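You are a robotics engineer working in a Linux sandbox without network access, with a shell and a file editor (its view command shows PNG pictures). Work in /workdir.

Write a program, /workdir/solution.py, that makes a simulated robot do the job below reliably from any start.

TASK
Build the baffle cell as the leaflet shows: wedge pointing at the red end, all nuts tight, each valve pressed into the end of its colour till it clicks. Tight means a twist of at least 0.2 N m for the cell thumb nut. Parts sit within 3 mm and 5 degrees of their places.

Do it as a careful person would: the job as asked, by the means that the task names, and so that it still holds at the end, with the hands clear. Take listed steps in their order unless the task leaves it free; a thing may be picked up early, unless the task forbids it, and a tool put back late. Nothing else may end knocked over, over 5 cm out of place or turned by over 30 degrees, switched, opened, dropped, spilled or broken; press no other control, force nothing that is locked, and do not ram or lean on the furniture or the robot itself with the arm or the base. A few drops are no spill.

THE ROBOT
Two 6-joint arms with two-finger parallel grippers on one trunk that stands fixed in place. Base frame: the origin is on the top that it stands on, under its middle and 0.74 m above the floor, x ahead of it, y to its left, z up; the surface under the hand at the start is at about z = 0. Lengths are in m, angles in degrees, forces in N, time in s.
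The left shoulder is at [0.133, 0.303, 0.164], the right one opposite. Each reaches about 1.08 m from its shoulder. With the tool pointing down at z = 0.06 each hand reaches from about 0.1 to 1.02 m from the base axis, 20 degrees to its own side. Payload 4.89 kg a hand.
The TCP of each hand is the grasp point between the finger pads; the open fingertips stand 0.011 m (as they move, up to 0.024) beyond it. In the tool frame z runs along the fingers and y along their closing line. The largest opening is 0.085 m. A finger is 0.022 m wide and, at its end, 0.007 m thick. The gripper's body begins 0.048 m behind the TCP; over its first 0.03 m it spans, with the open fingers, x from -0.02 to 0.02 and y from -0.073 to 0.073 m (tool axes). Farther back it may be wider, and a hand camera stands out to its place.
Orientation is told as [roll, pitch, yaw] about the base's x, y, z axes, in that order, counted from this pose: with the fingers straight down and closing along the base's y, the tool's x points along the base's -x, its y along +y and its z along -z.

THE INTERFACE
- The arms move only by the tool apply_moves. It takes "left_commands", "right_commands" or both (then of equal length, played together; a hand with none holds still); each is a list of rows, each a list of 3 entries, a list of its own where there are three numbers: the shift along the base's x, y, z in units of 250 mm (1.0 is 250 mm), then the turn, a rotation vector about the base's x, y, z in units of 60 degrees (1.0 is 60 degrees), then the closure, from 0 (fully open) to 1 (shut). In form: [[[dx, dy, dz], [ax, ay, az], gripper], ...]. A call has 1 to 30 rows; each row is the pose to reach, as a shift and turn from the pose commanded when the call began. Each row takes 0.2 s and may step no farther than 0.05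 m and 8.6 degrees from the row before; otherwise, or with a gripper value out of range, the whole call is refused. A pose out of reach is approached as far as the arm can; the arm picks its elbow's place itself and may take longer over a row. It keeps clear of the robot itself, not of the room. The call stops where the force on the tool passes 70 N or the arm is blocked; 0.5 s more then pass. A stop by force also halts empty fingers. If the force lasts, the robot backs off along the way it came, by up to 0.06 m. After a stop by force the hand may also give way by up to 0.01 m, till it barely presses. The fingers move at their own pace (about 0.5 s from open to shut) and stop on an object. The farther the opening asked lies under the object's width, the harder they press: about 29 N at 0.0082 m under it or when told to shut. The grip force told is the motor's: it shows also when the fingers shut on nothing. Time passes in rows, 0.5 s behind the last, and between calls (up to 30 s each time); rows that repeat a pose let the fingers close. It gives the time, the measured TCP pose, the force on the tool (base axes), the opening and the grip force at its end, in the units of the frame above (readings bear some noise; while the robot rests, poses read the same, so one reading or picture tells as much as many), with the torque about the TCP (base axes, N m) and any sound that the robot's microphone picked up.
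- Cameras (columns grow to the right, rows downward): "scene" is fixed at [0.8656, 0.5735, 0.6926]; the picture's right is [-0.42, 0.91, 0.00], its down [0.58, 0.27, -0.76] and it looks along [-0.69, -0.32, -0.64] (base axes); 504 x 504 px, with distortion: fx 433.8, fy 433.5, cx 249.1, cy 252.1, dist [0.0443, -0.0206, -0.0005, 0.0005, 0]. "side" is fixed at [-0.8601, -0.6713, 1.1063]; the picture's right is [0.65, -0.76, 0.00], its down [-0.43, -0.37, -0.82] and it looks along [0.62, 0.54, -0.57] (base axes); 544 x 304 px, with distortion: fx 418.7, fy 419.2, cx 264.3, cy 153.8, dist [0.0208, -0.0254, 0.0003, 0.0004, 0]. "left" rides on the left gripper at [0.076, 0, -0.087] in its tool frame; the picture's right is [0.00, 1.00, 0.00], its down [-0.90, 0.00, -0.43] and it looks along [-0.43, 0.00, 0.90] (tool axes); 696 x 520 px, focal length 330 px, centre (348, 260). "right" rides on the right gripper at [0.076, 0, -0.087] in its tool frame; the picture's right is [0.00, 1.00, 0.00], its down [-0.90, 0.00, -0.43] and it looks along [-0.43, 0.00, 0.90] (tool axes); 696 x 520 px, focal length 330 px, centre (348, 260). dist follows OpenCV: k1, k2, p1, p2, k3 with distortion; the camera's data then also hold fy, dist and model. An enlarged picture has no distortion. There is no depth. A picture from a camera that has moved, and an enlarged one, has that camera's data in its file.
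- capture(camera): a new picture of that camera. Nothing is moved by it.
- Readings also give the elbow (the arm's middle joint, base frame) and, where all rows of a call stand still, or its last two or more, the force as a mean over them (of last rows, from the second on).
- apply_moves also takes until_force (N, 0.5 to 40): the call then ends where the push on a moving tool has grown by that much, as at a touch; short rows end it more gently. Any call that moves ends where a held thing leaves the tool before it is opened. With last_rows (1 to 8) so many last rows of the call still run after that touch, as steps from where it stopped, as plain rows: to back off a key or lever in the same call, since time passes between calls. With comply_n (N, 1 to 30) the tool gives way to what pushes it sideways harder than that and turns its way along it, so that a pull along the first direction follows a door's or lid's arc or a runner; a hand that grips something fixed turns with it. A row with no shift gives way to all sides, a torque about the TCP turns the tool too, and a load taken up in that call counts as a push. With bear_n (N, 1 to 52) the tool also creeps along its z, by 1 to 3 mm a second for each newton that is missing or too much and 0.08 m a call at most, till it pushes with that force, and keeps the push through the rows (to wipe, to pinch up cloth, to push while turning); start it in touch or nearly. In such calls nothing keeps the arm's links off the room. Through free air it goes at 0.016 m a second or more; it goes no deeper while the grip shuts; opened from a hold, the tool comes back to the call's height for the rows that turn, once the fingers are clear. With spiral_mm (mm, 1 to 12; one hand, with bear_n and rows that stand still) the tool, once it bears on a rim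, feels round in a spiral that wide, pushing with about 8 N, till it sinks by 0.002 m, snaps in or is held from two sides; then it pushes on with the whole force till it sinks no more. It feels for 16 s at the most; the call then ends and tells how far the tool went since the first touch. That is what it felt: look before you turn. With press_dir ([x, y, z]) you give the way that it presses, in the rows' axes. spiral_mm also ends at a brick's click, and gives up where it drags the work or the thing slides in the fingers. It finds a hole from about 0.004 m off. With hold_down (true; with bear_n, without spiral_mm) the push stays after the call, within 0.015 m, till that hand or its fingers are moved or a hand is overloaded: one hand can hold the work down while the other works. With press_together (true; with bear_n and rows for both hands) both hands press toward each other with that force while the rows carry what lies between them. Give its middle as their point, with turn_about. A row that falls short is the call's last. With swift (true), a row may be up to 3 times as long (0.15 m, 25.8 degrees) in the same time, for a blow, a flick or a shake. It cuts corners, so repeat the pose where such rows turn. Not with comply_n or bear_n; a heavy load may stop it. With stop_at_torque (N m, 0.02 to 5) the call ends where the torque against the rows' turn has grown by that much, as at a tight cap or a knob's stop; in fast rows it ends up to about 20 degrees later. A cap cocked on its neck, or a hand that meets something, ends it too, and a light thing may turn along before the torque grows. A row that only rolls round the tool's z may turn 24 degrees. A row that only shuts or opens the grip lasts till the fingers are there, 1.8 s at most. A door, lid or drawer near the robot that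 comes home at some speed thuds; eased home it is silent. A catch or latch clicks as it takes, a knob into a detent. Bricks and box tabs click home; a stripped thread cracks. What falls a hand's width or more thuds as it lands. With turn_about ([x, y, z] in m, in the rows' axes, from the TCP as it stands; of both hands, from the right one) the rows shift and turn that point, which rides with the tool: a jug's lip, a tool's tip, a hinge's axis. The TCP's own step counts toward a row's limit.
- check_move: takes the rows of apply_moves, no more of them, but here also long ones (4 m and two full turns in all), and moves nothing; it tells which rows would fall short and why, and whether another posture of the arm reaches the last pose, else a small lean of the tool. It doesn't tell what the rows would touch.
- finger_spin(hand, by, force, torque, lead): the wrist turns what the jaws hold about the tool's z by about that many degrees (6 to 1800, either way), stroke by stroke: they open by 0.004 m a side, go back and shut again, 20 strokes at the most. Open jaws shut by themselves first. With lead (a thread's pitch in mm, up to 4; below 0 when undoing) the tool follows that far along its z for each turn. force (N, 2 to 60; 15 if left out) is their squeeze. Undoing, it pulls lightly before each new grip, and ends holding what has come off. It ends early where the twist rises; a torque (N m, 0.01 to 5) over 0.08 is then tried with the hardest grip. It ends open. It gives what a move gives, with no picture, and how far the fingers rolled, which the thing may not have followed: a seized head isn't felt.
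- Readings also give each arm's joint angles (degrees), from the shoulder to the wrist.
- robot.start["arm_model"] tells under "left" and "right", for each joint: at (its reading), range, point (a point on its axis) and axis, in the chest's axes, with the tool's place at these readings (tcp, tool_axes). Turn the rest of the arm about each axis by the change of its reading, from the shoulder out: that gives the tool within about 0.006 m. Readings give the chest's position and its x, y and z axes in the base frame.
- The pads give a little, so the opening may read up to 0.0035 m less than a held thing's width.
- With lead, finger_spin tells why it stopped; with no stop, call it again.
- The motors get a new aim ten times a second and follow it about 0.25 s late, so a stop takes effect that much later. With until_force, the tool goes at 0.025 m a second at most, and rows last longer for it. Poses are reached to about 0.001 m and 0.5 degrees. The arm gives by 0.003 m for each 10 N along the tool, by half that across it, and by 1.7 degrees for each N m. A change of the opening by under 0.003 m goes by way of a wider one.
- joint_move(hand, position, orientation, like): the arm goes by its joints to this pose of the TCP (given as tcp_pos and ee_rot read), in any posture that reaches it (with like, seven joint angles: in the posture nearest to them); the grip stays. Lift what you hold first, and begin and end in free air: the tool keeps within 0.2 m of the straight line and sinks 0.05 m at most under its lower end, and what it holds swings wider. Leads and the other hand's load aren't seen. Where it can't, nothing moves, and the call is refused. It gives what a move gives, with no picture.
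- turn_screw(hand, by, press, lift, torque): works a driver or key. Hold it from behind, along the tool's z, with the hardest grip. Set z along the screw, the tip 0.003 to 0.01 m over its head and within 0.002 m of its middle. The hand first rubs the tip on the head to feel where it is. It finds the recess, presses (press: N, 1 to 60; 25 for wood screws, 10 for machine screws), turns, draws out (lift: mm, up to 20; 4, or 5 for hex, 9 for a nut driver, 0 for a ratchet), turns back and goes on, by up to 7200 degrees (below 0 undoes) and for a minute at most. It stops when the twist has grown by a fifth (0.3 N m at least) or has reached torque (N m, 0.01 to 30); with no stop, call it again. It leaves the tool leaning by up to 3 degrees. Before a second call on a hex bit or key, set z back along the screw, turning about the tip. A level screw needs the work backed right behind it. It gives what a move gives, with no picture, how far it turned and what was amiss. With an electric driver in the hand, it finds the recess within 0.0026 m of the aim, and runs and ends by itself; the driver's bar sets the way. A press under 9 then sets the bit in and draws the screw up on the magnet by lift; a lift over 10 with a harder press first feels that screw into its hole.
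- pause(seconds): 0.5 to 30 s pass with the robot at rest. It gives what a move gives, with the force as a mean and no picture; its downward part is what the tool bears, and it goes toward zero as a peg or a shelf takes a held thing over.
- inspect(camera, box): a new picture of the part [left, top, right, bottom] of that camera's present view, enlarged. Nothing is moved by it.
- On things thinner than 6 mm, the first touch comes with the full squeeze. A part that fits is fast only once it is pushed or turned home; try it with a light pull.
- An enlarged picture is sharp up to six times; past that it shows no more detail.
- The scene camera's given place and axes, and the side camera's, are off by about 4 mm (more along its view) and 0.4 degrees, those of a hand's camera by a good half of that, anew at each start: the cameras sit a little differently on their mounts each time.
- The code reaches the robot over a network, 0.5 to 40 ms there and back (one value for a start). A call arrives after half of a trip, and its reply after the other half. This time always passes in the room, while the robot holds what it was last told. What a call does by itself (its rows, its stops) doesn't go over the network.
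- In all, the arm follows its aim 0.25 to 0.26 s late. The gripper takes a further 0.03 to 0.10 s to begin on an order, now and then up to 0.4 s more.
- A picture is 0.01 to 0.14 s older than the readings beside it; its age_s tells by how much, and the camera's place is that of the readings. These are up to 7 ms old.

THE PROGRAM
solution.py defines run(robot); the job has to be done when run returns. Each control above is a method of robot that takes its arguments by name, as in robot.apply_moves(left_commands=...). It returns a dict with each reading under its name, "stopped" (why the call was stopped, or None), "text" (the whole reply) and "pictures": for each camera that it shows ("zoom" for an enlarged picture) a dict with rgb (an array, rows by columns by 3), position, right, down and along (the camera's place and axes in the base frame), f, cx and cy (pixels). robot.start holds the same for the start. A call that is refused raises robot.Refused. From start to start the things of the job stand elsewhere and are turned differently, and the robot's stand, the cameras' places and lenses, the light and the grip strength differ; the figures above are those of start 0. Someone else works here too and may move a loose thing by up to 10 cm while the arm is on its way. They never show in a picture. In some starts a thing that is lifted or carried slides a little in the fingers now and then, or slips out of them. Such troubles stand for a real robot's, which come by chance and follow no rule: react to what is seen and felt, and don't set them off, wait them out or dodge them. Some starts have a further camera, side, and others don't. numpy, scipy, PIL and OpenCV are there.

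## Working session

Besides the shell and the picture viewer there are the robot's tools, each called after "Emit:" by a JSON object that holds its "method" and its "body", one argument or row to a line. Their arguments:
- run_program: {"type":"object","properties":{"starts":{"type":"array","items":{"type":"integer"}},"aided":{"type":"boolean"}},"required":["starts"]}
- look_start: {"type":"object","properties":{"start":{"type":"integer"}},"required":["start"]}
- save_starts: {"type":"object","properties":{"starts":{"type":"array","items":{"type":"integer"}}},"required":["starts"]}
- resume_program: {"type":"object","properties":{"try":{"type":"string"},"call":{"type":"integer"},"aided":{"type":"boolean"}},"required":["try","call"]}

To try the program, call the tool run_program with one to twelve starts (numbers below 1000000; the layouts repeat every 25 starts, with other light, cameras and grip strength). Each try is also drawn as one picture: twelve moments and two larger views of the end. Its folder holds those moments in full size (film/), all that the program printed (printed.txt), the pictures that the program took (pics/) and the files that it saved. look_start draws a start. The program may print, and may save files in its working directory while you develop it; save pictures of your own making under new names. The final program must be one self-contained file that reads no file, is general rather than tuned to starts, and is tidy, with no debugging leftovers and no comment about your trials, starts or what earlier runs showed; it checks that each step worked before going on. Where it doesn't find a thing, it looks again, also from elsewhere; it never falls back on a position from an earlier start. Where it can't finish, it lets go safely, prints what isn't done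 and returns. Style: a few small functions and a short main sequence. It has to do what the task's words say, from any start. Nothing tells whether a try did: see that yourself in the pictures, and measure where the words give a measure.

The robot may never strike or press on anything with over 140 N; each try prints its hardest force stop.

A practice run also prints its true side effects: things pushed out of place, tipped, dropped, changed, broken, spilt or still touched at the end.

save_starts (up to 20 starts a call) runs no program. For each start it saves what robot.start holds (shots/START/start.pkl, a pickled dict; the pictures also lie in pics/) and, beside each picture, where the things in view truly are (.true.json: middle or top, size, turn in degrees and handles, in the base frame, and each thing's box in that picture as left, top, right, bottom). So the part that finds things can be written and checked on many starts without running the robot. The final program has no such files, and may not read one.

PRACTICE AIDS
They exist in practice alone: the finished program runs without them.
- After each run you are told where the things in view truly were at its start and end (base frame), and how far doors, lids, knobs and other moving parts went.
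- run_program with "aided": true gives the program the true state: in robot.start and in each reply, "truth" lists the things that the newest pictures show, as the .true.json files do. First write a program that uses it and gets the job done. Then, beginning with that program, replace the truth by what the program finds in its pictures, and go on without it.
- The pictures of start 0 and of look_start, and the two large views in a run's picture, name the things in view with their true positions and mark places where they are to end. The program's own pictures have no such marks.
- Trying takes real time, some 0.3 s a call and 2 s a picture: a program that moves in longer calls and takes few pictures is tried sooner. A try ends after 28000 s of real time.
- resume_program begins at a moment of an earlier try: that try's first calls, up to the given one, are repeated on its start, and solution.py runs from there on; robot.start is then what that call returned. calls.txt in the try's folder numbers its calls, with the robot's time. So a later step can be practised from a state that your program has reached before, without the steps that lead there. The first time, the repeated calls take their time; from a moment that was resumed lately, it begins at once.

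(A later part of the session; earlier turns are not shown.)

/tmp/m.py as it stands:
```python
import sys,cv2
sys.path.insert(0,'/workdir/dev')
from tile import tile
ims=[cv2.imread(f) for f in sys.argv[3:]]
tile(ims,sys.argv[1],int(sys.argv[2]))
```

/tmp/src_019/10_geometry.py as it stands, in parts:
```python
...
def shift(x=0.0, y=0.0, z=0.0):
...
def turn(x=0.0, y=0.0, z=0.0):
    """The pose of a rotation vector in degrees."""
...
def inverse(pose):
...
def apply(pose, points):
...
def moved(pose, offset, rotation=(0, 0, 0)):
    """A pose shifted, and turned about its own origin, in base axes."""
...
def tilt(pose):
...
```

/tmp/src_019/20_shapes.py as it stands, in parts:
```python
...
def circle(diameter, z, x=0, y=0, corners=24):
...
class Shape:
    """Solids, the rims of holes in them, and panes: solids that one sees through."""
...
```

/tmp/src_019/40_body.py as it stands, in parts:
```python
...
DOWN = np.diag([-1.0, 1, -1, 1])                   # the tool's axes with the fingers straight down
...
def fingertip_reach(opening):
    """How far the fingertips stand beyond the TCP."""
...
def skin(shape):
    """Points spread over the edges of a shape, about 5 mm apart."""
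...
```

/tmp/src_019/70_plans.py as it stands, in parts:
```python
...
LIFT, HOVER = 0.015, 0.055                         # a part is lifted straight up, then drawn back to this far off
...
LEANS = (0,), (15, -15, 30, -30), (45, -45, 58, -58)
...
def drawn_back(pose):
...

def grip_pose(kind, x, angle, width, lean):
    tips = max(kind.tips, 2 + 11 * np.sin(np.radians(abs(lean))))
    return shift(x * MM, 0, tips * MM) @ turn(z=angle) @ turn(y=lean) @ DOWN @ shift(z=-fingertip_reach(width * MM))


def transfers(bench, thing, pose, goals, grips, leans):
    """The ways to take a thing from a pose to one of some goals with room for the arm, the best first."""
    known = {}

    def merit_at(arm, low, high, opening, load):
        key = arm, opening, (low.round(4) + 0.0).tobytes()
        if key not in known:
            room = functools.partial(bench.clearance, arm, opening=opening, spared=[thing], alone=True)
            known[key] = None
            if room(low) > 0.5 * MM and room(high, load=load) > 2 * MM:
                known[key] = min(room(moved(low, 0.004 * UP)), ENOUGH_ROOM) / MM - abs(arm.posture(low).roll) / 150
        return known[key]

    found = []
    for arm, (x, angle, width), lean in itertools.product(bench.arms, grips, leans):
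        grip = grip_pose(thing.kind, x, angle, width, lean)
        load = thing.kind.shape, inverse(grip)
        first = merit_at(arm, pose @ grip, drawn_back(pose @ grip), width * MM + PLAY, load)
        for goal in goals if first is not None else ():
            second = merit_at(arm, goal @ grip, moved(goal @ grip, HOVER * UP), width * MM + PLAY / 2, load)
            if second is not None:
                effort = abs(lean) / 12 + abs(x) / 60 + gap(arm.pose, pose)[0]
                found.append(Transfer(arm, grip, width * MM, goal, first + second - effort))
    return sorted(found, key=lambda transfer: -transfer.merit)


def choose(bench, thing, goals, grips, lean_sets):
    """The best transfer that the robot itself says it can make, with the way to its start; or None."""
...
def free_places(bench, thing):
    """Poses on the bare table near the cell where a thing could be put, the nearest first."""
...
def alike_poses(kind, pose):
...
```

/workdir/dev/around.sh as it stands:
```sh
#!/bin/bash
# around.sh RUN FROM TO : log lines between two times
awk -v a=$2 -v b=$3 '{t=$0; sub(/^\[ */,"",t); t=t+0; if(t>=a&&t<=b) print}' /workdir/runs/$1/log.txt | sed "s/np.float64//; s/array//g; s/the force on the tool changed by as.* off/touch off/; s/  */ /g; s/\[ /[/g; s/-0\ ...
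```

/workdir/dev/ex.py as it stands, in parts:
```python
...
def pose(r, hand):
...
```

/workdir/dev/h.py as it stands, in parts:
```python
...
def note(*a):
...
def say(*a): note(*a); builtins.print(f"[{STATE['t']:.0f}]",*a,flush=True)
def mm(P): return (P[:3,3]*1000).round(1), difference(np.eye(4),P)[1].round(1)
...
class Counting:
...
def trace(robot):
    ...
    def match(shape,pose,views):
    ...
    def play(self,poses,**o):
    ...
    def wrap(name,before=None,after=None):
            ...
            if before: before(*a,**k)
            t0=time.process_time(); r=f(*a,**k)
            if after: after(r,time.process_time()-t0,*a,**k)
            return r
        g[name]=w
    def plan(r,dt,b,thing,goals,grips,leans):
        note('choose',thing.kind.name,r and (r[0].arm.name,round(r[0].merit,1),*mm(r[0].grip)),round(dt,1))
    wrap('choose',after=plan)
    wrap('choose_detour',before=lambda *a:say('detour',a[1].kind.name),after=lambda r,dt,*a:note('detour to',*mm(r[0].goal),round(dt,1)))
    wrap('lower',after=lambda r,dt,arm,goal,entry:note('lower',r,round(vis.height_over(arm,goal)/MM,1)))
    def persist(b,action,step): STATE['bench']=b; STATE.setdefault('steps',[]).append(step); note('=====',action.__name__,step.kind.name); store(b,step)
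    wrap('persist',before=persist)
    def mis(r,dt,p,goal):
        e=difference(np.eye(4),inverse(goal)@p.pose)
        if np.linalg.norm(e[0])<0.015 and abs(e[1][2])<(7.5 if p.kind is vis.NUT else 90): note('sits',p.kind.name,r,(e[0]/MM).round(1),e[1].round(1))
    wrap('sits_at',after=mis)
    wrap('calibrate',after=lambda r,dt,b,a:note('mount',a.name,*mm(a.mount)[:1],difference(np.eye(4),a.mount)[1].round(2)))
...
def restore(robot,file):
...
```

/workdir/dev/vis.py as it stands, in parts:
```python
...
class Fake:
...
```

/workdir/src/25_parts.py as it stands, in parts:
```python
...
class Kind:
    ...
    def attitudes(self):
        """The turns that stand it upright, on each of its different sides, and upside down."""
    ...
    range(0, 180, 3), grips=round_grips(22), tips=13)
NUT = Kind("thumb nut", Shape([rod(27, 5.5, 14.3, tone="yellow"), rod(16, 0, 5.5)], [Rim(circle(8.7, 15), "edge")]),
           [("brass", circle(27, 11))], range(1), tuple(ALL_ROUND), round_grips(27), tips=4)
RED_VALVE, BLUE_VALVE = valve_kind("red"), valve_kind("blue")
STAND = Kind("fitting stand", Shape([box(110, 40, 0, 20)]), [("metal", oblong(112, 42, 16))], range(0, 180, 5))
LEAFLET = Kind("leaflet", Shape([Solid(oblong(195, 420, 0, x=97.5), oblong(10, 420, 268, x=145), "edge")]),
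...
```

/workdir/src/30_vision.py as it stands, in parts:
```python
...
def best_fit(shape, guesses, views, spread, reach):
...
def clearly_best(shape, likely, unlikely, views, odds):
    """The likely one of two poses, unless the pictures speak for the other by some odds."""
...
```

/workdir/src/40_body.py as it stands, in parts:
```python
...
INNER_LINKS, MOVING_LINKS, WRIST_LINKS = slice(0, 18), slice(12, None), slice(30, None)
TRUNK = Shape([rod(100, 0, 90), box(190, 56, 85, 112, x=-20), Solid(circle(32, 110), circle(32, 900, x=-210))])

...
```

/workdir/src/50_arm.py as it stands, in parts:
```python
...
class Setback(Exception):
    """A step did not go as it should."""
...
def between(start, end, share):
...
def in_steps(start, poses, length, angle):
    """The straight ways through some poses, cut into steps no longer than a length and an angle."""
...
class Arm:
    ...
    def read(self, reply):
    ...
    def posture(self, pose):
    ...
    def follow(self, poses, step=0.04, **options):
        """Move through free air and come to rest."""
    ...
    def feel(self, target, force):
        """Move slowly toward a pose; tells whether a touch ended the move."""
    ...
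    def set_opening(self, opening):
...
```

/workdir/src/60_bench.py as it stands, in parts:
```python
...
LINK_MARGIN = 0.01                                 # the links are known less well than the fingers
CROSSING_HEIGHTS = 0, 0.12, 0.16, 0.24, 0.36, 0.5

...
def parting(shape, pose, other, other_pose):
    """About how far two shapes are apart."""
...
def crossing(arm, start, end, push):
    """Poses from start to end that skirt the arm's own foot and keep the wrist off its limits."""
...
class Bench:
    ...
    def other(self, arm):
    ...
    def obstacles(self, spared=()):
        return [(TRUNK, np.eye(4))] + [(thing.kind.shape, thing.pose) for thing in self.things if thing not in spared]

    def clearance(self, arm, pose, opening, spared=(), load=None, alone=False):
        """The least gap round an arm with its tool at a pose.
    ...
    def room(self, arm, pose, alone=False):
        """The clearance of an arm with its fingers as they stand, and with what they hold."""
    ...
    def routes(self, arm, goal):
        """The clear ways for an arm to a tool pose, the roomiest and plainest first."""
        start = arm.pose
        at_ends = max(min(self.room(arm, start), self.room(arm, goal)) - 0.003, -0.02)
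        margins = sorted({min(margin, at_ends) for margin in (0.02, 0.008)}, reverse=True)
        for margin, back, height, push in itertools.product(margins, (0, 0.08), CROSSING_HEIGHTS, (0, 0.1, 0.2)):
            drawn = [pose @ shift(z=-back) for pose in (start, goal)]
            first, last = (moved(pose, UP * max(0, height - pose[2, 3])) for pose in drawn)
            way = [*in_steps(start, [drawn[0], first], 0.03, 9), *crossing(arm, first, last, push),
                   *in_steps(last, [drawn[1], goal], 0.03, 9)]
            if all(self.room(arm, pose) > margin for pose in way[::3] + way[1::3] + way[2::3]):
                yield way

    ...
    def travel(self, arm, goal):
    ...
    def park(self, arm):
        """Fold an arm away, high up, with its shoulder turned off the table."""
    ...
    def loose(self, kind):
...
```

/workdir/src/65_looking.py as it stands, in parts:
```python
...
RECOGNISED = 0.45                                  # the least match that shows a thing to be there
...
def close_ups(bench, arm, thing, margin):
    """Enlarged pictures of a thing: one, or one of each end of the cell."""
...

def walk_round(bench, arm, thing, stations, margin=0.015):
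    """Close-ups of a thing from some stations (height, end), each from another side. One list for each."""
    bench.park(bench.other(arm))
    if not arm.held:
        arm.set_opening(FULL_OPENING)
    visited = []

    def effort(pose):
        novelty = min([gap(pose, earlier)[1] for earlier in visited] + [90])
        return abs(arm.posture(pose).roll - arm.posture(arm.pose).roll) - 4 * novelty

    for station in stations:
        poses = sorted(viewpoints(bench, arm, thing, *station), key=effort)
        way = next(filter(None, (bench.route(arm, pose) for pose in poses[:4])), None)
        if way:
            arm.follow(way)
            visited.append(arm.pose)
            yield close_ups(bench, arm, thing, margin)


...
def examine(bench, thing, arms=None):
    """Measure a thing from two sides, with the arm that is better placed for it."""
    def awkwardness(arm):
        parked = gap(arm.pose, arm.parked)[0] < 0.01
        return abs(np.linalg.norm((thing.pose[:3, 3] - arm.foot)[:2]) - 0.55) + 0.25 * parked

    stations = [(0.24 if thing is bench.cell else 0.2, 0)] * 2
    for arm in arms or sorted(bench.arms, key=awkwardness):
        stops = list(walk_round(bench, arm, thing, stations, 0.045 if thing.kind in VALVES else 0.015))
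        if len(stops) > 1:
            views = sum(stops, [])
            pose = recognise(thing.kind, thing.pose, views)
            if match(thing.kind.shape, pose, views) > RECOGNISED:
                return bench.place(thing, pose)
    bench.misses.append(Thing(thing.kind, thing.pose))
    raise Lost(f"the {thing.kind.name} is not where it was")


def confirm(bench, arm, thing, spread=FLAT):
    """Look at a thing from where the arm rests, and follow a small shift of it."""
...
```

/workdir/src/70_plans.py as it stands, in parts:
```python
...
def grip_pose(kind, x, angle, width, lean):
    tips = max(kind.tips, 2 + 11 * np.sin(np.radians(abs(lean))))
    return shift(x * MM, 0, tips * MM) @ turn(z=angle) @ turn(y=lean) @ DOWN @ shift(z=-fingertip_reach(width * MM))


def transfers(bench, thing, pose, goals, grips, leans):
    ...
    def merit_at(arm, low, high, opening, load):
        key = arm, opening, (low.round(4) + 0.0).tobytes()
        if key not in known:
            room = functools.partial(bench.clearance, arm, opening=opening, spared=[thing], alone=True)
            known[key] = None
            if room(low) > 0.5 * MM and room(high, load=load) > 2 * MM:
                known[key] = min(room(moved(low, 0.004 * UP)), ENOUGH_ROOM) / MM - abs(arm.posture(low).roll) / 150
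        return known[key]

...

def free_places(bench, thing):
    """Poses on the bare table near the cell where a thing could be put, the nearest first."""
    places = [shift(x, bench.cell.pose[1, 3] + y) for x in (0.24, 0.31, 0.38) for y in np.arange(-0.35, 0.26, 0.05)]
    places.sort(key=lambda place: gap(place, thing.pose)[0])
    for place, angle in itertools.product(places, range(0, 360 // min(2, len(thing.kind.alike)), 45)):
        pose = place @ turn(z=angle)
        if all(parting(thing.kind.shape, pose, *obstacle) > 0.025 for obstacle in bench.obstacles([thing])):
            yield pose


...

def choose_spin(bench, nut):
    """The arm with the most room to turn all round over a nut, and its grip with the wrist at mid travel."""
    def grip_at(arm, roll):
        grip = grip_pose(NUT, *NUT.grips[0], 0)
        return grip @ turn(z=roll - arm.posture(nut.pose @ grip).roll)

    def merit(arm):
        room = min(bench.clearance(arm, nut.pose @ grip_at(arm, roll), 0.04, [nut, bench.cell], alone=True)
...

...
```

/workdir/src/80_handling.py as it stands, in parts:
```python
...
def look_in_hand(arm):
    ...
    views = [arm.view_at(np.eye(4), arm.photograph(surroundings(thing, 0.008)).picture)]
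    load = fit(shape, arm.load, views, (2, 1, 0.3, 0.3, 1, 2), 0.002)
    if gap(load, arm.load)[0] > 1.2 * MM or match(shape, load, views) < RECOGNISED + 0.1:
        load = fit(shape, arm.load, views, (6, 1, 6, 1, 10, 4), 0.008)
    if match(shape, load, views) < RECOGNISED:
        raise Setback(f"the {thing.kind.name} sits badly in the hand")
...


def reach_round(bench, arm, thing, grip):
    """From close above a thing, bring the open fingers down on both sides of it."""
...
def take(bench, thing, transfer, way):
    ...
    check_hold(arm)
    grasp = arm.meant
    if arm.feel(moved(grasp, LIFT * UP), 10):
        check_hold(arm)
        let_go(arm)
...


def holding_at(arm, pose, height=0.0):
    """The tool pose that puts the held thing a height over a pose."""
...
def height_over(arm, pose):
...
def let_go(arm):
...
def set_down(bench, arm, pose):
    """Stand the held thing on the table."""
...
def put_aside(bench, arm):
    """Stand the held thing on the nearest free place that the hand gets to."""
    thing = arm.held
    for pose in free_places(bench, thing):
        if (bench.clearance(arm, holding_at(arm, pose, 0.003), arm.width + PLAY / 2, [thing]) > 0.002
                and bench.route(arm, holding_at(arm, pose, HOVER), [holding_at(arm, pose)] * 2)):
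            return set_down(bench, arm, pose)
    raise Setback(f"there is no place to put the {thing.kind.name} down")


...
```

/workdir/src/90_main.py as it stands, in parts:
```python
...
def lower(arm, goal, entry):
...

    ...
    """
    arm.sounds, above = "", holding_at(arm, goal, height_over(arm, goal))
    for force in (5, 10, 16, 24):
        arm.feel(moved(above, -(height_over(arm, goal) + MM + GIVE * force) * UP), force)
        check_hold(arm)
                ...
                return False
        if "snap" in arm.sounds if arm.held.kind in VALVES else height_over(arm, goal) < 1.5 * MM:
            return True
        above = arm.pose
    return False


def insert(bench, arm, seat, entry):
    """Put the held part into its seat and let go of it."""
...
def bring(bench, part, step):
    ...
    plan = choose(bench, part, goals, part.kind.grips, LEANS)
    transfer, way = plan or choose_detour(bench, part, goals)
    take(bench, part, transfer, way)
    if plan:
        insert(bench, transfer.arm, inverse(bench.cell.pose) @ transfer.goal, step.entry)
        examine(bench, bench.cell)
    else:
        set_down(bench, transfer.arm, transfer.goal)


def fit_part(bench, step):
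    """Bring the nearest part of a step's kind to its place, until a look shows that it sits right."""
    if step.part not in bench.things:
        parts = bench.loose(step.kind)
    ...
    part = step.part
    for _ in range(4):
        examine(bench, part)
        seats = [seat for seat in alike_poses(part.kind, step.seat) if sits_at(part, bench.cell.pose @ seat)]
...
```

```bash
cd /workdir/runs/020_start131; python /tmp/m.py /tmp/a.jpg 1 o138_examine.jpg o142_examine.jpg; cd ../..; dev/around.sh 020_start131 0 2060 220 | grep -n -E "blue valve|Setback" | head -30
```

```text
8:[145.1 #83] o005 examine blue valve right 0.65 [389.9 205.9 4.5] [70.4 69.8 -135.5] moved [27.9 37.9 24.5] [70.4 69.8 -135.5]
135:[640.2 #458] Setback: the spacer strip does not go into its place.
142:[752.6 #511] o068 examine blue valve left 0.6 [389.7 205.6 5.4] [72.1 69. -131.8] moved [27.7 37.6 45.4] [72.1 69. -131.8]
286:[1927.7 #960] ===== fit_part blue valve
287:[1939.9 #966] o138 examine blue valve right 0.56 [386.2 209.9 8.5] [87.3 48.9 -89.2] moved [-3.5 4.3 3.1] [-9.4 -38.4 14.9]
288:[1939.9 #966] choose blue valve None 1.8
289:[1939.9 #966] detour blue valve
290:[1939.9 #966] choose blue valve None 1.7
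291:[1939.9 #966] choose blue valve None 1.6
292:[1939.9 #966] choose blue valve None 1.5
293:[1939.9 #966] Setback: no hand can get at the blue valve.
294:[2014.7 #989] o139 things 4.7 [('cell base', 296, 105, 0), ('leaflet', 509, 81, 0), ('blue valve', 362, 165, -40), ('fitting stand', 413, 162, 0)]
296:[2040.4 #1004] o141 examine blue valve left 0.56 [385.6 209.5 7.5] [82.4 58.9 -98.2] moved [23.6 44.5 47.5] [82.4 58.9 -98.2]
297:[2052.5 #1010] o142 examine blue valve left 0.65 [384.2 210.5 8.1] [81.8 62.1 -97.1] moved [-1.4 1. 0.6] [2. 0.8 1.6]
298:[2052.5 #1010] choose blue valve None 1.7
299:[2052.5 #1010] detour blue valve
300:[2052.5 #1010] choose blue valve None 1.5
301:[2052.5 #1010] choose blue valve None 1.7
302:[2052.5 #1010] choose blue valve None 1.7
303:[2052.5 #1010] Setback: no hand can get at the blue valve.
```

View /tmp/a.jpg

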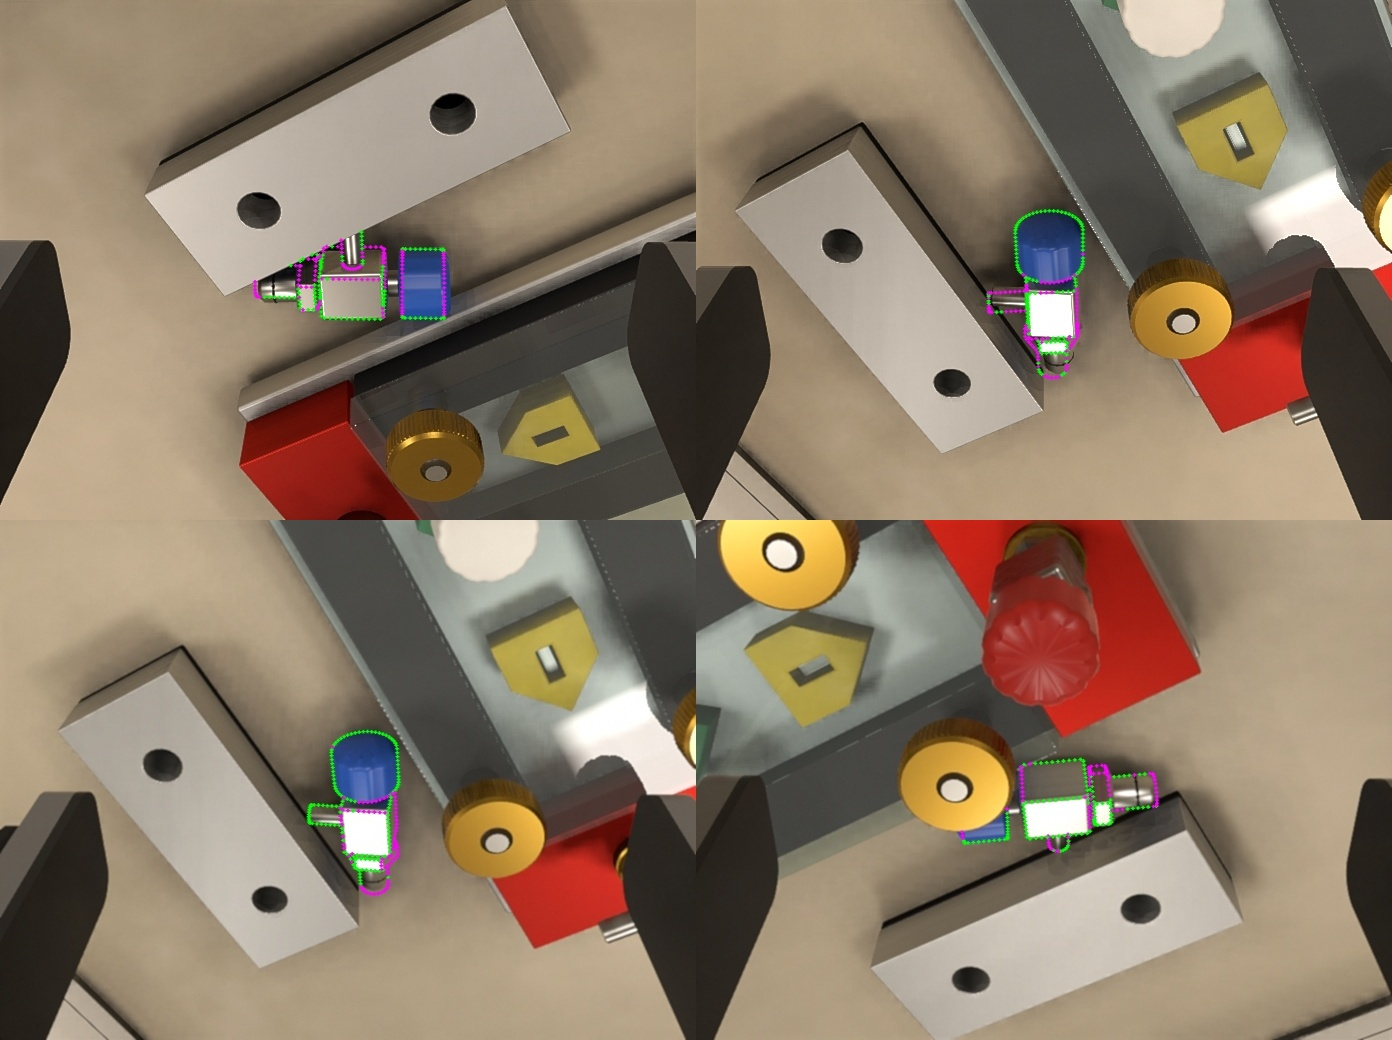

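```bash
cd /workdir; ls runs/020_start128 | grep -v -E "^o[0-9]|^state"; grep -h "sits .* valve" runs/020*/log.txt runs/019*/log.txt| cut -c1-120; dev/around.sh 020_start128 0 3000 200 | grep -B8 -A3 "no free way" | cut -c1-200; dev/around.sh 020_start130 620 640 200
```

```text
calls.txt
film
film.png
log.txt
pics
printed.txt
solution.py
[1622.1 #718] sits red valve True [-0.1 -0.2  0. ] [-0.   0.   2.5]
[1749.4 #790] sits blue valve False [-3.2  2.  -0.9] [  0.9   4.1 -39.9]
[2089.2 #961] sits red valve True [ 0.4  0.1 -0.9] [-0.  -0.   1.1]
[2162.0 #1006] sits blue valve True [ 0.1 -0.1 -0.1] [-0.  -0.   0.2]
[2456.9 #1144] sits red valve True [0.2 0.1 0.1] [ 0.  -0.  -2.3]
[2533.4 #1190] sits blue valve True [-0.1 -0.  -0.3] [ 0.  -0.  -3.1]
[1927.7 #960] sits red valve True [ 0.1  0.  -0.3] [ 0.  -0.  -2.9]
[1688.2 #766] sits red valve True [ 0.2  0.  -0.8] [0.  0.  3.5]
[1757.7 #810] sits blue valve True [-0.1 -0.1 -0.3] [0.  0.  0.1]
[1984.7 #889] sits red valve True [-0.1 -0.2 -0.6] [-0.   0.   1.3]
[2084.1 #940] sits blue valve True [-0.1  0.1 -0.5] [-0.  0.  1.]
[1667.1 #721] sits red valve True [ 0.1 -0.1  0. ] [-0.  -0.  -1.8]
[1737.5 #766] sits blue valve True [ 0.1 -0.  -0.2] [-0.  -0.   0.3]
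[811.5 #471] sits spacer strip True [0.6 -1.3 2. ] [0 0 0]
[811.5 #471] ===== fit_part window
[819.5 #477] o060 examine window right 0.97 [399. 401.2 0 ] [0 0 99.4] moved [1. 2.2 0 ] [0 0 0.4]
[822.4 #480] choose window ('right', (11.8), ([0 , 0 , 37.2]), ([68.9, 166.3, 0 ])) 1.6
[828.5 #482] o061 confirm window right 1.0 [399.1 401.5 0 ] [0 0 99.4] moved [0 0.2 0 ] [0 0 0]
[836.6 #486] play {'until_force': 6} None off [0.3 0.3 -1.2] F [-0.1, 0.6, 0.0] w 0.0335
[836.6 #487] o062 confirm window right 0.76 [398.7 401.6 0 ] [0 0 99.4] moved [-0.4 0.1 0 ] [0 0 0]
[840.0 #489] play {'until_force': 10} None off [1.1 -0.6 0.1] F [-0.6, -0.4, -2.5] w 0.0217
[841.9 #490] Setback: the right arm has no free way to [0.29 0.09 0.11].
[857.0 #496] o063 look_in_hand window right 0.7 [0.6 0.4 36.1] [-68.5 -166.1 0.3] moved [0 -0.3 0.1] [0 0.4 0.1]
[862.3 #498] play {'until_force': 4} None off [0.2 1.2 -0.1] F [0.0, 0.0, -3.1] w 0.0217
[863.7 #499] play {'until_force': 3} 4 (right hand): touch off [0.1 0.4 2.2] F [0.1, 0.1, -3.0] w 0.0217
[623.4 #349] o043 examine spacer strip left 0.97 [358.3 112.1 0 ] [0 0 0.1] moved [-0.7 1.1 0 ] [0 0 0.1]
[625.2 #351] choose spacer strip ('left', (8.0), ([-27. , 0 , 26.2]), ([0., 180., 0])) 0.2
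[628.8 #353] o044 confirm spacer strip left 0.98 [358.5 112.1 0 ] [0 0 0.1] moved [0.2 0.1 0 ] [0 0 0]
[636.3 #357] play {'until_force': 6} 5 (left hand): touch off [0.4 0.7 6.8] F [-0.8, 0.2, 1.0] w 0.0343
[636.3 #357] Setback: the fingers met something beside the spacer strip.
```

```bash
cd /workdir; grep -n "" runs/020_start128/calls.txt | sed -n 486,494p | cut -c1-250; dev/around.sh 020_start130 560 570 700 | tail -1; dev/around.sh 020_start130 636 760 500 | grep -v play; ls runs/020_start130/pics | head -3; ls runs/020_start130/pics | wc -l
```

```text
486:486 836.6 s apply_moves
487:487 836.7 s inspect
488:488 837.9 s apply_moves
489:489 840.0 s apply_moves
490:490 841.9 s apply_moves
491:491 846.1 s apply_moves
492:492 847.8 s check_move
493:493 848.2 s check_move
494:494 853.9 s apply_moves
[565.9 #323] o039 things 17.2 [('cell base', 290, 315, 0), ('leaflet', 518, 297, 0), ('spacer strip', 269, 663, 0), ('spacer strip', 359, 111, 0), ('thumb nut', 305, -72, 0), ('thumb nut', 215, 123, 0), ('thumb nut', 362, 42, 0), ('thumb nut', 302, 33, 0), ('red valve', 419, 243, 4), ('blue valve', 383, 357, 4), ('window', 419, 594, 0), ('fitting stand', 419, 348, 0)]
[636.3 #357] Setback: the fingers met something beside the spacer strip.
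[693.3 #382] o045 things 13.4 [('cell base', 290, 315, 0), ('leaflet', 518, 285, 0), ('spacer strip', 269, 663, 0), ('spacer strip', 401, 84, 0), ('thumb nut', 362, 42, 0), ('thumb nut', 302, 33, 0), ('thumb nut', 305, -72, 0), ('thumb nut', 215, 123, 0), ('red valve', 419, 243, 4), ('blue valve', 383, 357, 4), ('window', 419, 594, 0), ('fitting stand', 419, 348, 0)]
[715.7 #390] o046 examine cell base left 0.87 [289.2 313.7 0 ] [0 0 -85.9] moved [-0.8 -1.3 0 ] [0 0 -1.9]
[724.1 #396] o047 examine red valve left 0.67 [420.6 244.2 0 ] [0 0 45.5] moved [1.6 1.2 -4. ] [0 0 45.5]
[733.9 #402] o048 examine blue valve left 0.66 [385.2 356.5 0 ] [0 0 -131.6] moved [2.2 -0.5 -4. ] [0 0 -131.6]
[745.9 #408] o049 examine spacer strip left 0.98 [401.8 85.7 0 ] [0 0 -0.2] moved [0.8 1.7 0 ] [0 0 -0.2]
[747.6 #410] choose spacer strip ('left', (7.2), ([27. , 0 , 26.2]), ([180., -0., 0])) 0.3
[753.1 #412] o050 confirm spacer strip left 0.97 [401.8 85.5 0 ] [0 0 -0.2] moved [0 -0.2 0 ] [0 0 0]
000_left.json
000_left.png
000_right.json
704
```

View /workdir/runs/020_start130/o044_confirm.jpg

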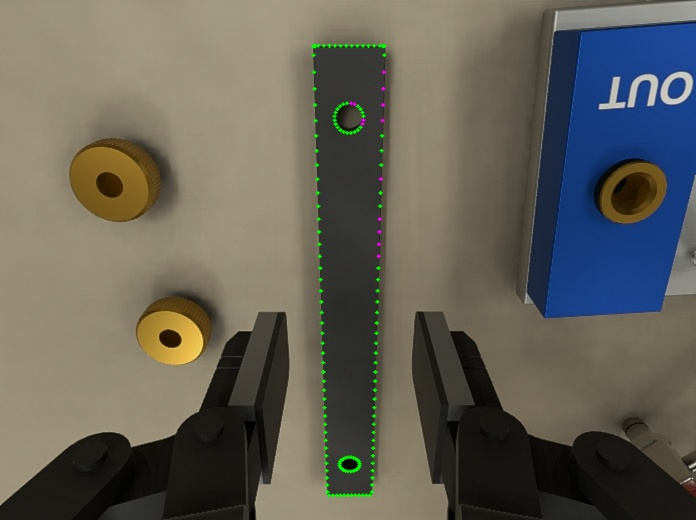

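```bash
cd /workdir/dev; cat > t19.py <<'E'
from h import *
b,steps=restore(Fake(3),'020_start128/state0471.pkl')
for a in b.arms: a.pose=a.meant=a.parked; a.width=.085
w=b.loose(WINDOW)[0]; w.pose=shift(.3987,.4016)@turn(z=99.4)
goals=alike_poses(WINDOW,b.cell.pose@steps[5].seat)
for t in transfers(b,w,w.pose,goals,WINDOW.grips,(0,))[:40]:
    if t.arm.name!='right' or abs(mm(t.grip)[1][0]-68.9)>1: continue
    arm=t.arm; P0=w.pose; arm.held=w; arm.load=inverse(t.grip); arm.width=.0217; arm.pose=drawn_back(w.pose@t.grip)
    G=holding_at(arm,t.goal,0.048)
    print(t.merit,mm(t.grip),arm.posture(arm.pose).roll,arm.posture(G).roll,b.room(arm,arm.pose),b.room(arm,G),len(list(b.routes(arm,G))))
    for height in CROSSING_HEIGHTS:
      for push in (0,.1):
        first,last=(moved(p,UP*max(0,height-p[2,3])) for p in (arm.pose,G))
        print(height,push,[round(b.room(arm,p)*1000) for p in crossing(arm,first,last,push)])
    arm.held=None; arm.pose=arm.parked
E
python t19.py
```

```text
11.041834148511342 (array([ 0. ,  0. , 37.2]), array([ 68.9, 166.3,   0. ])) 4.512708180065051 -5.517767827978653 0.047310144503565466 0.020699922840757903 0
0 0 [31, 20, 2, 3, 5, 6, 11, 14, 16, 17, 18, 19, 21]
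0 0.1 [35, 25, 10, 3, 4, 5, 6, 11, 9, 15, 16, 17, 18, 19, 20, 21]
0.12 0 [33, 26, 26, 26, 26, 26, 19, 19, 27, 32, 33, 33, 33]
0.12 0.1 [35, 28, 26, 26, 26, 26, 26, 20, 19, 19, 26, 32, 33, 33, 33, 33]
0.16 0 [56, 64, 66, 60, 59, 59, 59, 59, 59, 59, 59, 59, 59]
0.16 0.1 [54, 61, 66, 66, 59, 59, 59, 59, 59, 59, 59, 59, 59, 59, 59, 59]
0.24 0 [-1000, 64, 73, 81, 89, 98, 98, 98, 98, 98, 98, 98, 98]
0.24 0.1 [-1000, -1000, 68, 75, 81, 88, 95, 98, 98, 98, 98, 98, 98, 98, 98, 98]
0.36 0 [-1000, -1000, -1000, -1000, 89, 98, 98, 98, 98, 98, 98, 98, 98]
0.36 0.1 [-1000, -1000, -1000, -1000, -1000, 88, 95, 98, 98, 98, 98, 98, 98, 98, 98, 98]
0.5 0 [-1000, -1000, -1000, -1000, -1000, -1000, -1000, -1000, 98, 98, 98, 98, 98]
0.5 0.1 [-1000, -1000, -1000, -1000, -1000, -1000, -1000, -1000, -1000, -1000, 98, 98, 98, 98, 98, 98]
```

```bash
cd /workdir; cp -r src src_020; python - <<'E'
def edit(p,*pairs):
    s=open(p).read()
    for a,b in pairs:
        assert s.count(a)==1,(p,a,s.count(a))
        s=s.replace(a,b)
    open(p,'w').write(s)
edit('src/40_body.py',('''TRUNK = Shape(''','''FOOT = Shape([rod(150, 0, 60)])
TRUNK = Shape('''))
edit('src/60_bench.py',
('''        return [(TRUNK, np.eye(4))] + [(thing.kind.shape, thing.pose) for thing in self.things if thing not in spared]
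''','''        return [(TRUNK, np.eye(4)), *[(FOOT, shift(*arm.foot[:2])) for arm in self.arms],
                *[(thing.kind.shape, thing.pose) for thing in self.things if thing not in spared]]
'''),
('''        start = arm.pose
        at_ends = max(min(self.room(arm, start), self.room(arm, goal)) - 0.003, -0.02)
        margins = sorted({min(margin, at_ends) for margin in (0.02, 0.008)}, reverse=True)
        for margin, back, height, push in itertools.product(margins, (0, 0.08), CROSSING_HEIGHTS, (0, 0.1, 0.2)):
''','''        def clear(pose, margin):
            near_ends = min(room + 0.1 * gap(pose, end)[0] for end, room in ends)
            return self.room(arm, pose) > min(margin, near_ends)

        start = arm.pose
        ends = [(end, max(self.room(arm, end) - 0.003, -0.02)) for end in (start, goal)]
        for margin, back, height, push in itertools.product(MARGINS, (0, 0.08), CROSSING_HEIGHTS, (0, 0.1, 0.2)):
'''),
('''all(self.room(arm, pose) > margin for pose in''','''all(clear(pose, margin) for pose in'''),
('''CROSSING_HEIGHTS = ''','''MARGINS = 0.02, 0.008, 0.002                       # the room to keep on a way, if its ends have as much
CROSSING_HEIGHTS = '''))
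edit('src/65_looking.py',
('def walk_round(bench, arm, thing, stations, margin=0.015):','def walk_round(bench, arm, thing, stations):'),
('yield close_ups(bench, arm, thing, margin)','yield close_ups(bench, arm, thing, 0.04)'),
('stations, 0.045 if thing.kind in VALVES else 0.015))','stations))'))
s=open('src/70_plans.py').read()
a=s.index('def free_places'); b=s.index('def choose_spin')
s=s[:a]+'''def free_places(bench, thing, attitude=np.eye(4)):
    """Poses on the bare table near the cell where a thing could be put in some attitude, the nearest first."""
    shape = thing.kind.shape
    rest = shift(z=-apply(attitude, shape.corners)[:, 2].min()) @ attitude
    places = [shift(x, bench.cell.pose[1, 3] + y)
              for x in np.arange(0.17, 0.43, 0.05) for y in np.arange(-0.4, 0.36, 0.05)]
    places.sort(key=lambda place: gap(place, thing.pose)[0])
    symmetry = min(2, len(thing.kind.alike)) if tilt(attitude) < 1 else 1
    for place, angle in itertools.product(places, range(0, 360 // symmetry, 45)):
        pose = place @ turn(z=angle) @ rest
        if all(parting(shape, pose, *obstacle) > 0.025 for obstacle in bench.obstacles([thing])):
            yield pose


def alike_poses(kind, pose):
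    return [pose @ turn(z=angle) for angle in kind.alike]


def choose_detour(bench, thing, goals):
    """A transfer to a free place from which a thing can be taken to its goal, with the way to its start; or None.

    What is upside down is laid on its side first.
    """
    kind, flipped = thing.kind, tilt(thing.pose) > 120
    attitude, leans = (kind.attitudes[1], LEANS[2]) if flipped else (np.eye(4), LEANS[0])
    handy = (pose for pose in free_places(bench, thing, attitude) if transfers(bench, thing, pose, goals, kind.grips, leans))
    for _ in range(3):
        rests = [pose for rest in itertools.islice(handy, 8) for pose in alike_poses(kind, rest)]
        plan = choose(bench, thing, rests, kind.grips + kind.end_grips, [(135, -135)] if flipped else LEANS)
        if plan:
            return plan
    return None


def choose_slide(bench, thing):
    """An arm, the pose of its shut fingers on top of a thing, and the shift that slides the thing into the open."""
    def room_after(offset):
        return min(parting(shape, moved(thing.pose, offset + MM * UP), *obstacle) for obstacle in bench.obstacles([thing]))

    shape = thing.kind.shape
    points = apply(thing.pose, skin(shape))
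    middle = (points.min(0) + points.max(0)) / 2
    near = np.linalg.norm((points - middle)[:, :2], axis=1)
    top = shift(*middle[:2], points[near < near.min() + 0.012, 2].max() + fingertip_reach(0))
    offsets = [turn(z=heading)[:3, 0] * length for heading in range(0, 360, 15) for length in (0.03, 0.06, 0.09, 0.12)]
    shares, least = np.linspace(0.1, 1, 10), min(room_after(0), 0) - 2 * MM
    offsets = [offset for offset in offsets if all(room_after(offset * share) > least for share in shares)]
    offsets.sort(key=lambda offset: np.linalg.norm(offset) / 10 - min(room_after(offset), 0.04))
    for offset, arm in itertools.product(offsets[:8], bench.arms):
        touches = sorted((top @ turn(z=yaw) @ DOWN for yaw in range(0, 360, 30)), key=lambda pose: abs(arm.posture(pose).roll))
        for touch in touches:
            if all(bench.clearance(arm, moved(touch, offset * share), 0, [thing], alone=True) > 2 * MM for share in (0, *shares)):
                return arm, touch, offset
    raise Setback(f"no hand can get at the {thing.kind.name}")


'''+s[b:]
open('src/70_plans.py','w').write(s)
edit('src/70_plans.py',
('''            if room(low) > 0.5 * MM and room(high, load=load) > 2 * MM:''',
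'''            if arm.posture(moved(high, 0.08 * UP)).possible and room(low) > 0.5 * MM and room(high, load=load) > 2 * MM:'''),
('''    tips = max(kind.tips, 2 + 11 * np.sin(np.radians(abs(lean))))
    return shift(x * MM, 0, tips * MM) @ turn(z=angle) @ turn(y=lean) @ DOWN @ shift(z=-fingertip_reach(width * MM))
''','''    """The tool's pose in a part's frame. On a low part, leaning fingers set their lower corner to its middle."""
    sine, flipped = np.sin(np.radians(lean)), abs(lean) > 90
    aside = 0 if kind.tips > 12 else 7 * np.clip(sine / 0.7, -1, 1) * (-1 if flipped else 1)
    tips = max(2 if flipped else kind.tips, 2 + (11 - abs(aside)) * abs(sine)) * MM
    anchor = shift(x * MM, 0, kind.shape.corners[:, 2].max() - tips if flipped else tips)
    return anchor @ turn(z=angle) @ turn(y=lean) @ DOWN @ shift(aside * MM, 0, -fingertip_reach(width * MM))
'''))
edit('src/80_handling.py',
('''    load = fit(shape, arm.load, views, (2, 1, 0.3, 0.3, 1, 2), 0.002)
    if gap(load, arm.load)[0] > 1.2 * MM or match(shape, load, views) < RECOGNISED + 0.1:
        load = fit(shape, arm.load, views, (6, 1, 6, 1, 10, 4), 0.008)
''','''    slips = [shift(x) @ turn(y=pitch) @ arm.load for x in (-0.008, 0, 0.008) for pitch in (-12, 0, 12)]
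    load = clearly_best(shape, fit(shape, arm.load, views, (2, 1, 0.3, 0.3, 1, 2), 0.002),
                        best_fit(shape, slips, views, (6, 1, 6, 1, 10, 4), 0.005), views, 1.25)
'''),
('''    grasp = arm.meant
    if arm.feel(moved(grasp, LIFT * UP), 10):
''','''    grasp, on_table = arm.meant, abs(thing.pose[2, 3]) < MM
    if arm.feel(between(grasp, drawn_back(grasp), 0.3) if on_table else moved(grasp, LIFT * UP), 10):
'''),
('''    """Stand the held thing on the nearest free place that the hand gets to."""
''','''    """Stand the held thing on the nearest free place that the hand gets to, or else on what is under it."""
'''),
('holding_at(arm, pose, 0.003), arm.width','holding_at(arm, pose, 0.012), arm.width'),
('''    raise Setback(f"there is no place to put the {thing.kind.name} down")
''','''    arm.feel(moved(arm.pose, -arm.pose[2, 3] * UP), 4)
    let_go(arm)


def slide_out(bench, thing):
    """Press the shut fingertips on a thing that they cannot get round, and slide it into the open."""
    arm, touch, offset = choose_slide(bench, thing)
    bench.park(bench.other(arm))
    arm.set_opening(0)
    bench.travel(arm, moved(touch, HOVER * UP))
    confirm(bench, arm, thing)
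    arm.aim(moved(touch, 0.006 * UP))
    if arm.feel(moved(touch, -0.006 * UP), 2):
        arm.play(in_steps(arm.meant, [moved(arm.meant, offset)], 0.005, 1), bear_n=4, press_dir=[0, 0, -1])
        thing.pose = moved(thing.pose, (arm.pose - touch)[:3, 3] * [1, 1, 0])
    arm.follow([moved(arm.pose, HOVER * UP)], step=0.015)
'''))
edit('src/90_main.py',
('''    for force in (5, 10, 16, 24):
''','''    clicks = arm.held.kind in VALVES
    for force in (5, 10, 16, 24) if clicks else (5, 10, 16):
'''),
('''if "snap" in arm.sounds if arm.held.kind in VALVES else height''','''if "snap" in arm.sounds if clicks else height'''),
('''        above = arm.pose
    return False
''','''        above = arm.pose
    return not clicks and height_over(arm, goal) < entry / 2
'''),
('''    transfer, way = plan or choose_detour(bench, part, goals)
    take(bench, part, transfer, way)
    if plan:
        insert(bench, transfer.arm, inverse(bench.cell.pose) @ transfer.goal, step.entry)
        examine(bench, bench.cell)
    else:
        set_down(bench, transfer.arm, transfer.goal)
''','''    if plan:
        take(bench, part, *plan)
        insert(bench, plan[0].arm, inverse(bench.cell.pose) @ plan[0].goal, step.entry)
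        examine(bench, bench.cell)
    elif plan := choose_detour(bench, part, goals):
        take(bench, part, *plan)
        set_down(bench, plan[0].arm, plan[0].goal)
    else:
        slide_out(bench, part)
'''),
('for _ in range(4):\n        examine(bench, part)','for _ in range(6):\n        examine(bench, part)'))
edit('dev/h.py',("after=lambda r,dt,*a:note('detour to',*mm(r[0].goal),round(dt,1)))","after=lambda r,dt,*a:note('detour to',r and mm(r[0].goal),round(dt,1)))\n    wrap('choose_slide',after=lambda r,dt,*a:say('slide',a[1].kind.name,r[0].name,*mm(r[1]),(r[2]/MM).round(),round(dt,1)))"))
E
cd dev; cat > t20.py <<'E'
from t14 import *
import time
for k,g in ((BAR,BAR.grips[0]),(NUT,NUT.grips[0]),(RED_VALVE,RED_VALVE.grips[0])):
  for lean in (0,15,30,45,-45,58,135,-135):
    G=grip_pose(k,0,0,g[2],lean); tip=fingertip_reach(g[2]*MM)
    print(k.name,lean,(apply(G,np.array([[-.011,0,tip],[.011,0,tip]]))/MM).round(1)[:,[0,2]].tolist())
E
python t20.py
```

```text
bar baffle 0 [[11.0, 2.0], [-11.0, 2.0]]
bar baffle 15 [[8.1, 2.0], [-13.1, 7.7]]
bar baffle 30 [[5.2, 2.0], [-13.9, 13.0]]
bar baffle 45 [[2.8, 2.0], [-12.7, 17.6]]
bar baffle -45 [[12.7, 17.6], [-2.8, 2.0]]
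bar baffle 58 [[2.1, 2.0], [-9.5, 20.7]]
bar baffle 135 [[-12.7, -7.6], [2.8, 8.0]]
bar baffle -135 [[-2.8, 8.0], [12.7, -7.6]]
thumb nut 0 [[11.0, 4.0], [-11.0, 4.0]]
thumb nut 15 [[8.1, 2.0], [-13.1, 7.7]]
thumb nut 30 [[5.2, 2.0], [-13.9, 13.0]]
thumb nut 45 [[2.8, 2.0], [-12.7, 17.6]]
thumb nut -45 [[12.7, 17.6], [-2.8, 2.0]]
thumb nut 58 [[2.1, 2.0], [-9.5, 20.7]]
thumb nut 135 [[-12.7, -3.3], [2.8, 12.3]]
thumb nut -135 [[-2.8, 12.3], [12.7, -3.3]]
red valve 0 [[11.0, 44.0], [-11.0, 44.0]]
red valve 15 [[10.6, 41.2], [-10.6, 46.8]]
red valve 30 [[9.5, 38.5], [-9.5, 49.5]]
red valve 45 [[7.8, 36.2], [-7.8, 51.8]]
red valve -45 [[7.8, 51.8], [-7.8, 36.2]]
red valve 58 [[5.8, 34.7], [-5.8, 53.3]]
red valve 135 [[-7.8, 38.9], [7.8, 54.5]]
red valve -135 [[-7.8, 54.5], [7.8, 38.9]]
```

```bash
cd /workdir; cat > /tmp/ed.py <<'E'
def edit(p,*pairs):
    p='/workdir/'+p; s=open(p).read()
    for a,b in pairs:
        assert s.count(a)==1,(p,a,s.count(a))
        s=s.replace(a,b)
    open(p,'w').write(s)
def between(p,a,b,new):
    p='/workdir/'+p; s=open(p).read(); i=s.index(a); j=s.index(b,i) if b else len(s)
    open(p,'w').write(s[:i]+new+s[j:])
E
python - <<'E'
import sys; sys.path.insert(0,'/tmp')
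from ed import *
between('src/70_plans.py','def grip_pose','def transfers','''def grip_pose(kind, x, angle, width, lean):
    """The tool's pose in a part's frame. Leaning by over 90 degrees, it comes from the underside."""
    if abs(lean) > 90:
        tips = shift(-4 * np.sign(lean) * MM, 0, kind.shape.corners[:, 2].max() - 10 * MM)
    else:
        tips = shift(z=max(kind.tips, 2 + 11 * np.sin(np.radians(abs(lean)))) * MM)
    return shift(x * MM) @ turn(z=angle) @ tips @ turn(y=lean) @ DOWN @ shift(z=-fingertip_reach(width * MM))


''')
edit('src/25_parts.py',('''NUT = Kind("thumb nut", Shape([rod(27, 5.5, 14.3, tone="yellow"), rod(16, 0, 5.5)], [Rim(circle(8.7, 15), "edge")]),
''','''NUT = Kind("thumb nut",
           Shape([rod(26.8, 5.5, 14.3, tone="yellow"), rod(16, 0, 5.5, tone="edge")],
                 [Rim(circle(8.7, z), "edge") for z in (0, 15)]),
'''))
E
cd dev; python t20.py | grep 135; cat > t21.py <<'E'
from h import *
import time
b,steps=restore(Fake(6),'020_start131/state0960.pkl')
for a in b.arms: a.pose=a.meant=a.parked; a.width=.085
v=b.loose(BLUE_VALVE)[0]; v.pose=load('../runs/020_start131/o142_examine.pkl')['pose']
t0=time.time(); arm,touch,off=choose_slide(b,v); print(arm.name,mm(touch),off,time.time()-t0)
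v.pose=moved(v.pose,off)
goals=alike_poses(v.kind,b.cell.pose@steps[11].seat)
print([len(transfers(b,v,v.pose,goals,v.kind.grips,L)) for L in LEANS])
E
python t21.py
cat > sol_drag.py <<'E'
import sys
sys.path.insert(0,'/workdir/dev')
import h,vis
from vis import *
def run(robot):
    robot=h.trace(robot)
    b,steps=h.restore(robot,'020_start131/state0960.pkl')
    vis.persist(b,vis.fit_part,steps[11])
    # twist test
    part=steps[10].part
    plan=vis.choose(b,part,[part.pose],part.kind.grips,vis.LEANS); t,way=plan; arm=t.arm
    arm.follow(way); vis.reach_round(b,arm,part,t.grip); arm.set_opening(0)
    for i in range(3):
        r=arm.play(vis.in_steps(arm.meant,[arm.meant@turn(z=5)],0.01,2)+[arm.meant@turn(z=5)]*2,stop_at_torque=0.15)
        h.say('twist',r,arm.reply[arm.name+'_ft_torque'])
    vis.let_go(arm)
    vis.examine(b,b.cell); vis.examine(b,part)
    plan=vis.choose(b,part,[part.pose],part.kind.grips,vis.LEANS)
    try: vis.take(b,part,*plan); h.say('came free')
    except vis.Setback as e: h.say(e)
E
cp sol_drag.py ../solution.py
```

```text
bar baffle 135 [[-11.8, -7.8], [3.8, 7.8]]
bar baffle -135 [[-3.8, 7.8], [11.8, -7.8]]
thumb nut 135 [[-11.8, -3.5], [3.8, 12.1]]
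thumb nut -135 [[-3.8, 12.1], [11.8, -3.5]]
red valve 135 [[-11.8, 38.7], [3.8, 54.3]]
red valve -135 [[-3.8, 54.3], [11.8, 38.7]]
left (array([370.2, 183.7,  44.9]), array([ 46.6, 173.9,   0. ])) [0.   0.12 0.  ] 1.0150692462921143
[0, 0, 0]
```

Emit:
{"method": "resume_program", "body": {
  "try": "020_start131",
  "call": 960
}}

```text
start 131: the program crashed; ended at 2315 s after 154 calls; force stops 0; side effects: none; picture: runs/021_start131/film.png
truly, at the start (base frame, m): baffle cell base middle [0.301, 0.103, 0.026], turned -91.0 degrees; yellow wedge baffle middle [0.317, -0.26, 0.005], turned -108.0 degrees; green diamond baffle middle [0.204, -0.013, 0.005], turned -169.0 degrees; orange bar baffle middle [0.275, -0.161, 0.005], turned -43.0 degrees; black spacer strip middle [0.099, 0.227, 0.005], turned 110.0 degrees; black spacer strip middle [0.282, 0.365, 0.005], turned -103.0 degrees; clear cell window middle [0.415, 0.37, 0.015], turned -88.0 degrees; cell thumb nut middle [0.225, -0.076, 0.008], turned -172.0 degrees; cell thumb nut middle [0.39, -0.103, 0.008], turned 40.0 degrees; cell thumb nut middle [0.293, -0.096, 0.008], turned 26.0 degrees; cell thumb nut middle [0.47, -0.102, 0.008], turned -86.0 degrees; red cell valve middle [0.462, -0.012, 0.029], turned 26.0 degrees; blue cell valve middle [0.376, 0.179, 0.011], turned 165.0 degrees; leaflet middle [0.605, 0.079, 0.133], turned -89.0 degrees; fitting stand middle [0.413, 0.16, 0.01], turned -90.0 degrees; baffle logbook middle [0.595, 0.48, 0.007], turned -86.0 degrees
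truly, at the end (base frame, m): baffle cell base middle [0.298, 0.102, 0.026], turned -91.0 degrees; yellow wedge baffle middle [0.298, 0.157, 0.018], turned -92.0 degrees; green diamond baffle middle [0.298, 0.103, 0.018], turned -90.0 degrees; orange bar baffle middle [0.297, 0.051, 0.018], turned -91.0 degrees; black spacer strip middle [0.331, 0.101, 0.018], turned 89.0 degrees; black spacer strip middle [0.264, 0.102, 0.018], turned -91.0 degrees; clear cell window middle [0.298, 0.103, 0.038], turned -91.0 degrees; cell thumb nut middle [0.266, 0.181, 0.042], turned -174.0 degrees; cell thumb nut middle [0.332, 0.18, 0.042], turned 46.0 degrees; cell thumb nut middle [0.329, 0.024, 0.042], turned 19.0 degrees; cell thumb nut middle [0.263, 0.025, 0.042], turned -87.0 degrees; red cell valve middle [0.304, 0.222, 0.052], turned -92.0 degrees; blue cell valve middle [0.3, -0.018, 0.052], turned -91.0 degrees; fitting stand middle [0.413, 0.16, 0.01], turned -91.0 degrees; leaflet middle [0.605, 0.079, 0.133], turned -89.0 degrees; baffle logbook middle [0.595, 0.48, 0.007], turned -86.0 degrees
[1935] detour blue valve
[1935] slide blue valve left [372.9 182.4  48.3] [ 46.6 173.9   0. ] [ 31. 116.   0.] 1.1
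[1978] Setback: the blue valve is not where it was.
[2070] detour blue valve
[2070] slide blue valve left [370.1 183.6  45.3] [ 46.6 173.9   0. ] [  0. 120.   0.] 1.2
[2128] detour blue valve
[2128] slide blue valve left [373.5 287.6  44.3] [  0. 180.   0.] [15. 26.  0.] 2.0
[2186] detour blue valve
[2186] slide blue valve left [381.4 305.3  44.5] [  0. 180.   0.] [30.  0.  0.] 1.9
Traceback (most recent call last):
  File "solution.py", line 12, in run
    arm.follow(way); vis.reach_round(b,arm,part,t.grip); arm.set_opening(0)
                     ~~~~~~~~~~~~~~~^^^^^^^^^^^^^^^^^^^
  File "/workdir/src/80_handling.py", line 28, in reach_round
    confirm(bench, arm, thing)
    ~~~~~~~^^^^^^^^^^^^^^^^^^^
  File "/workdir/src/65_looking.py", line 151, in confirm
    raise Lost(f"the {thing.kind.name} is not where it was")
vis.Lost: the red valve is not where it was
```

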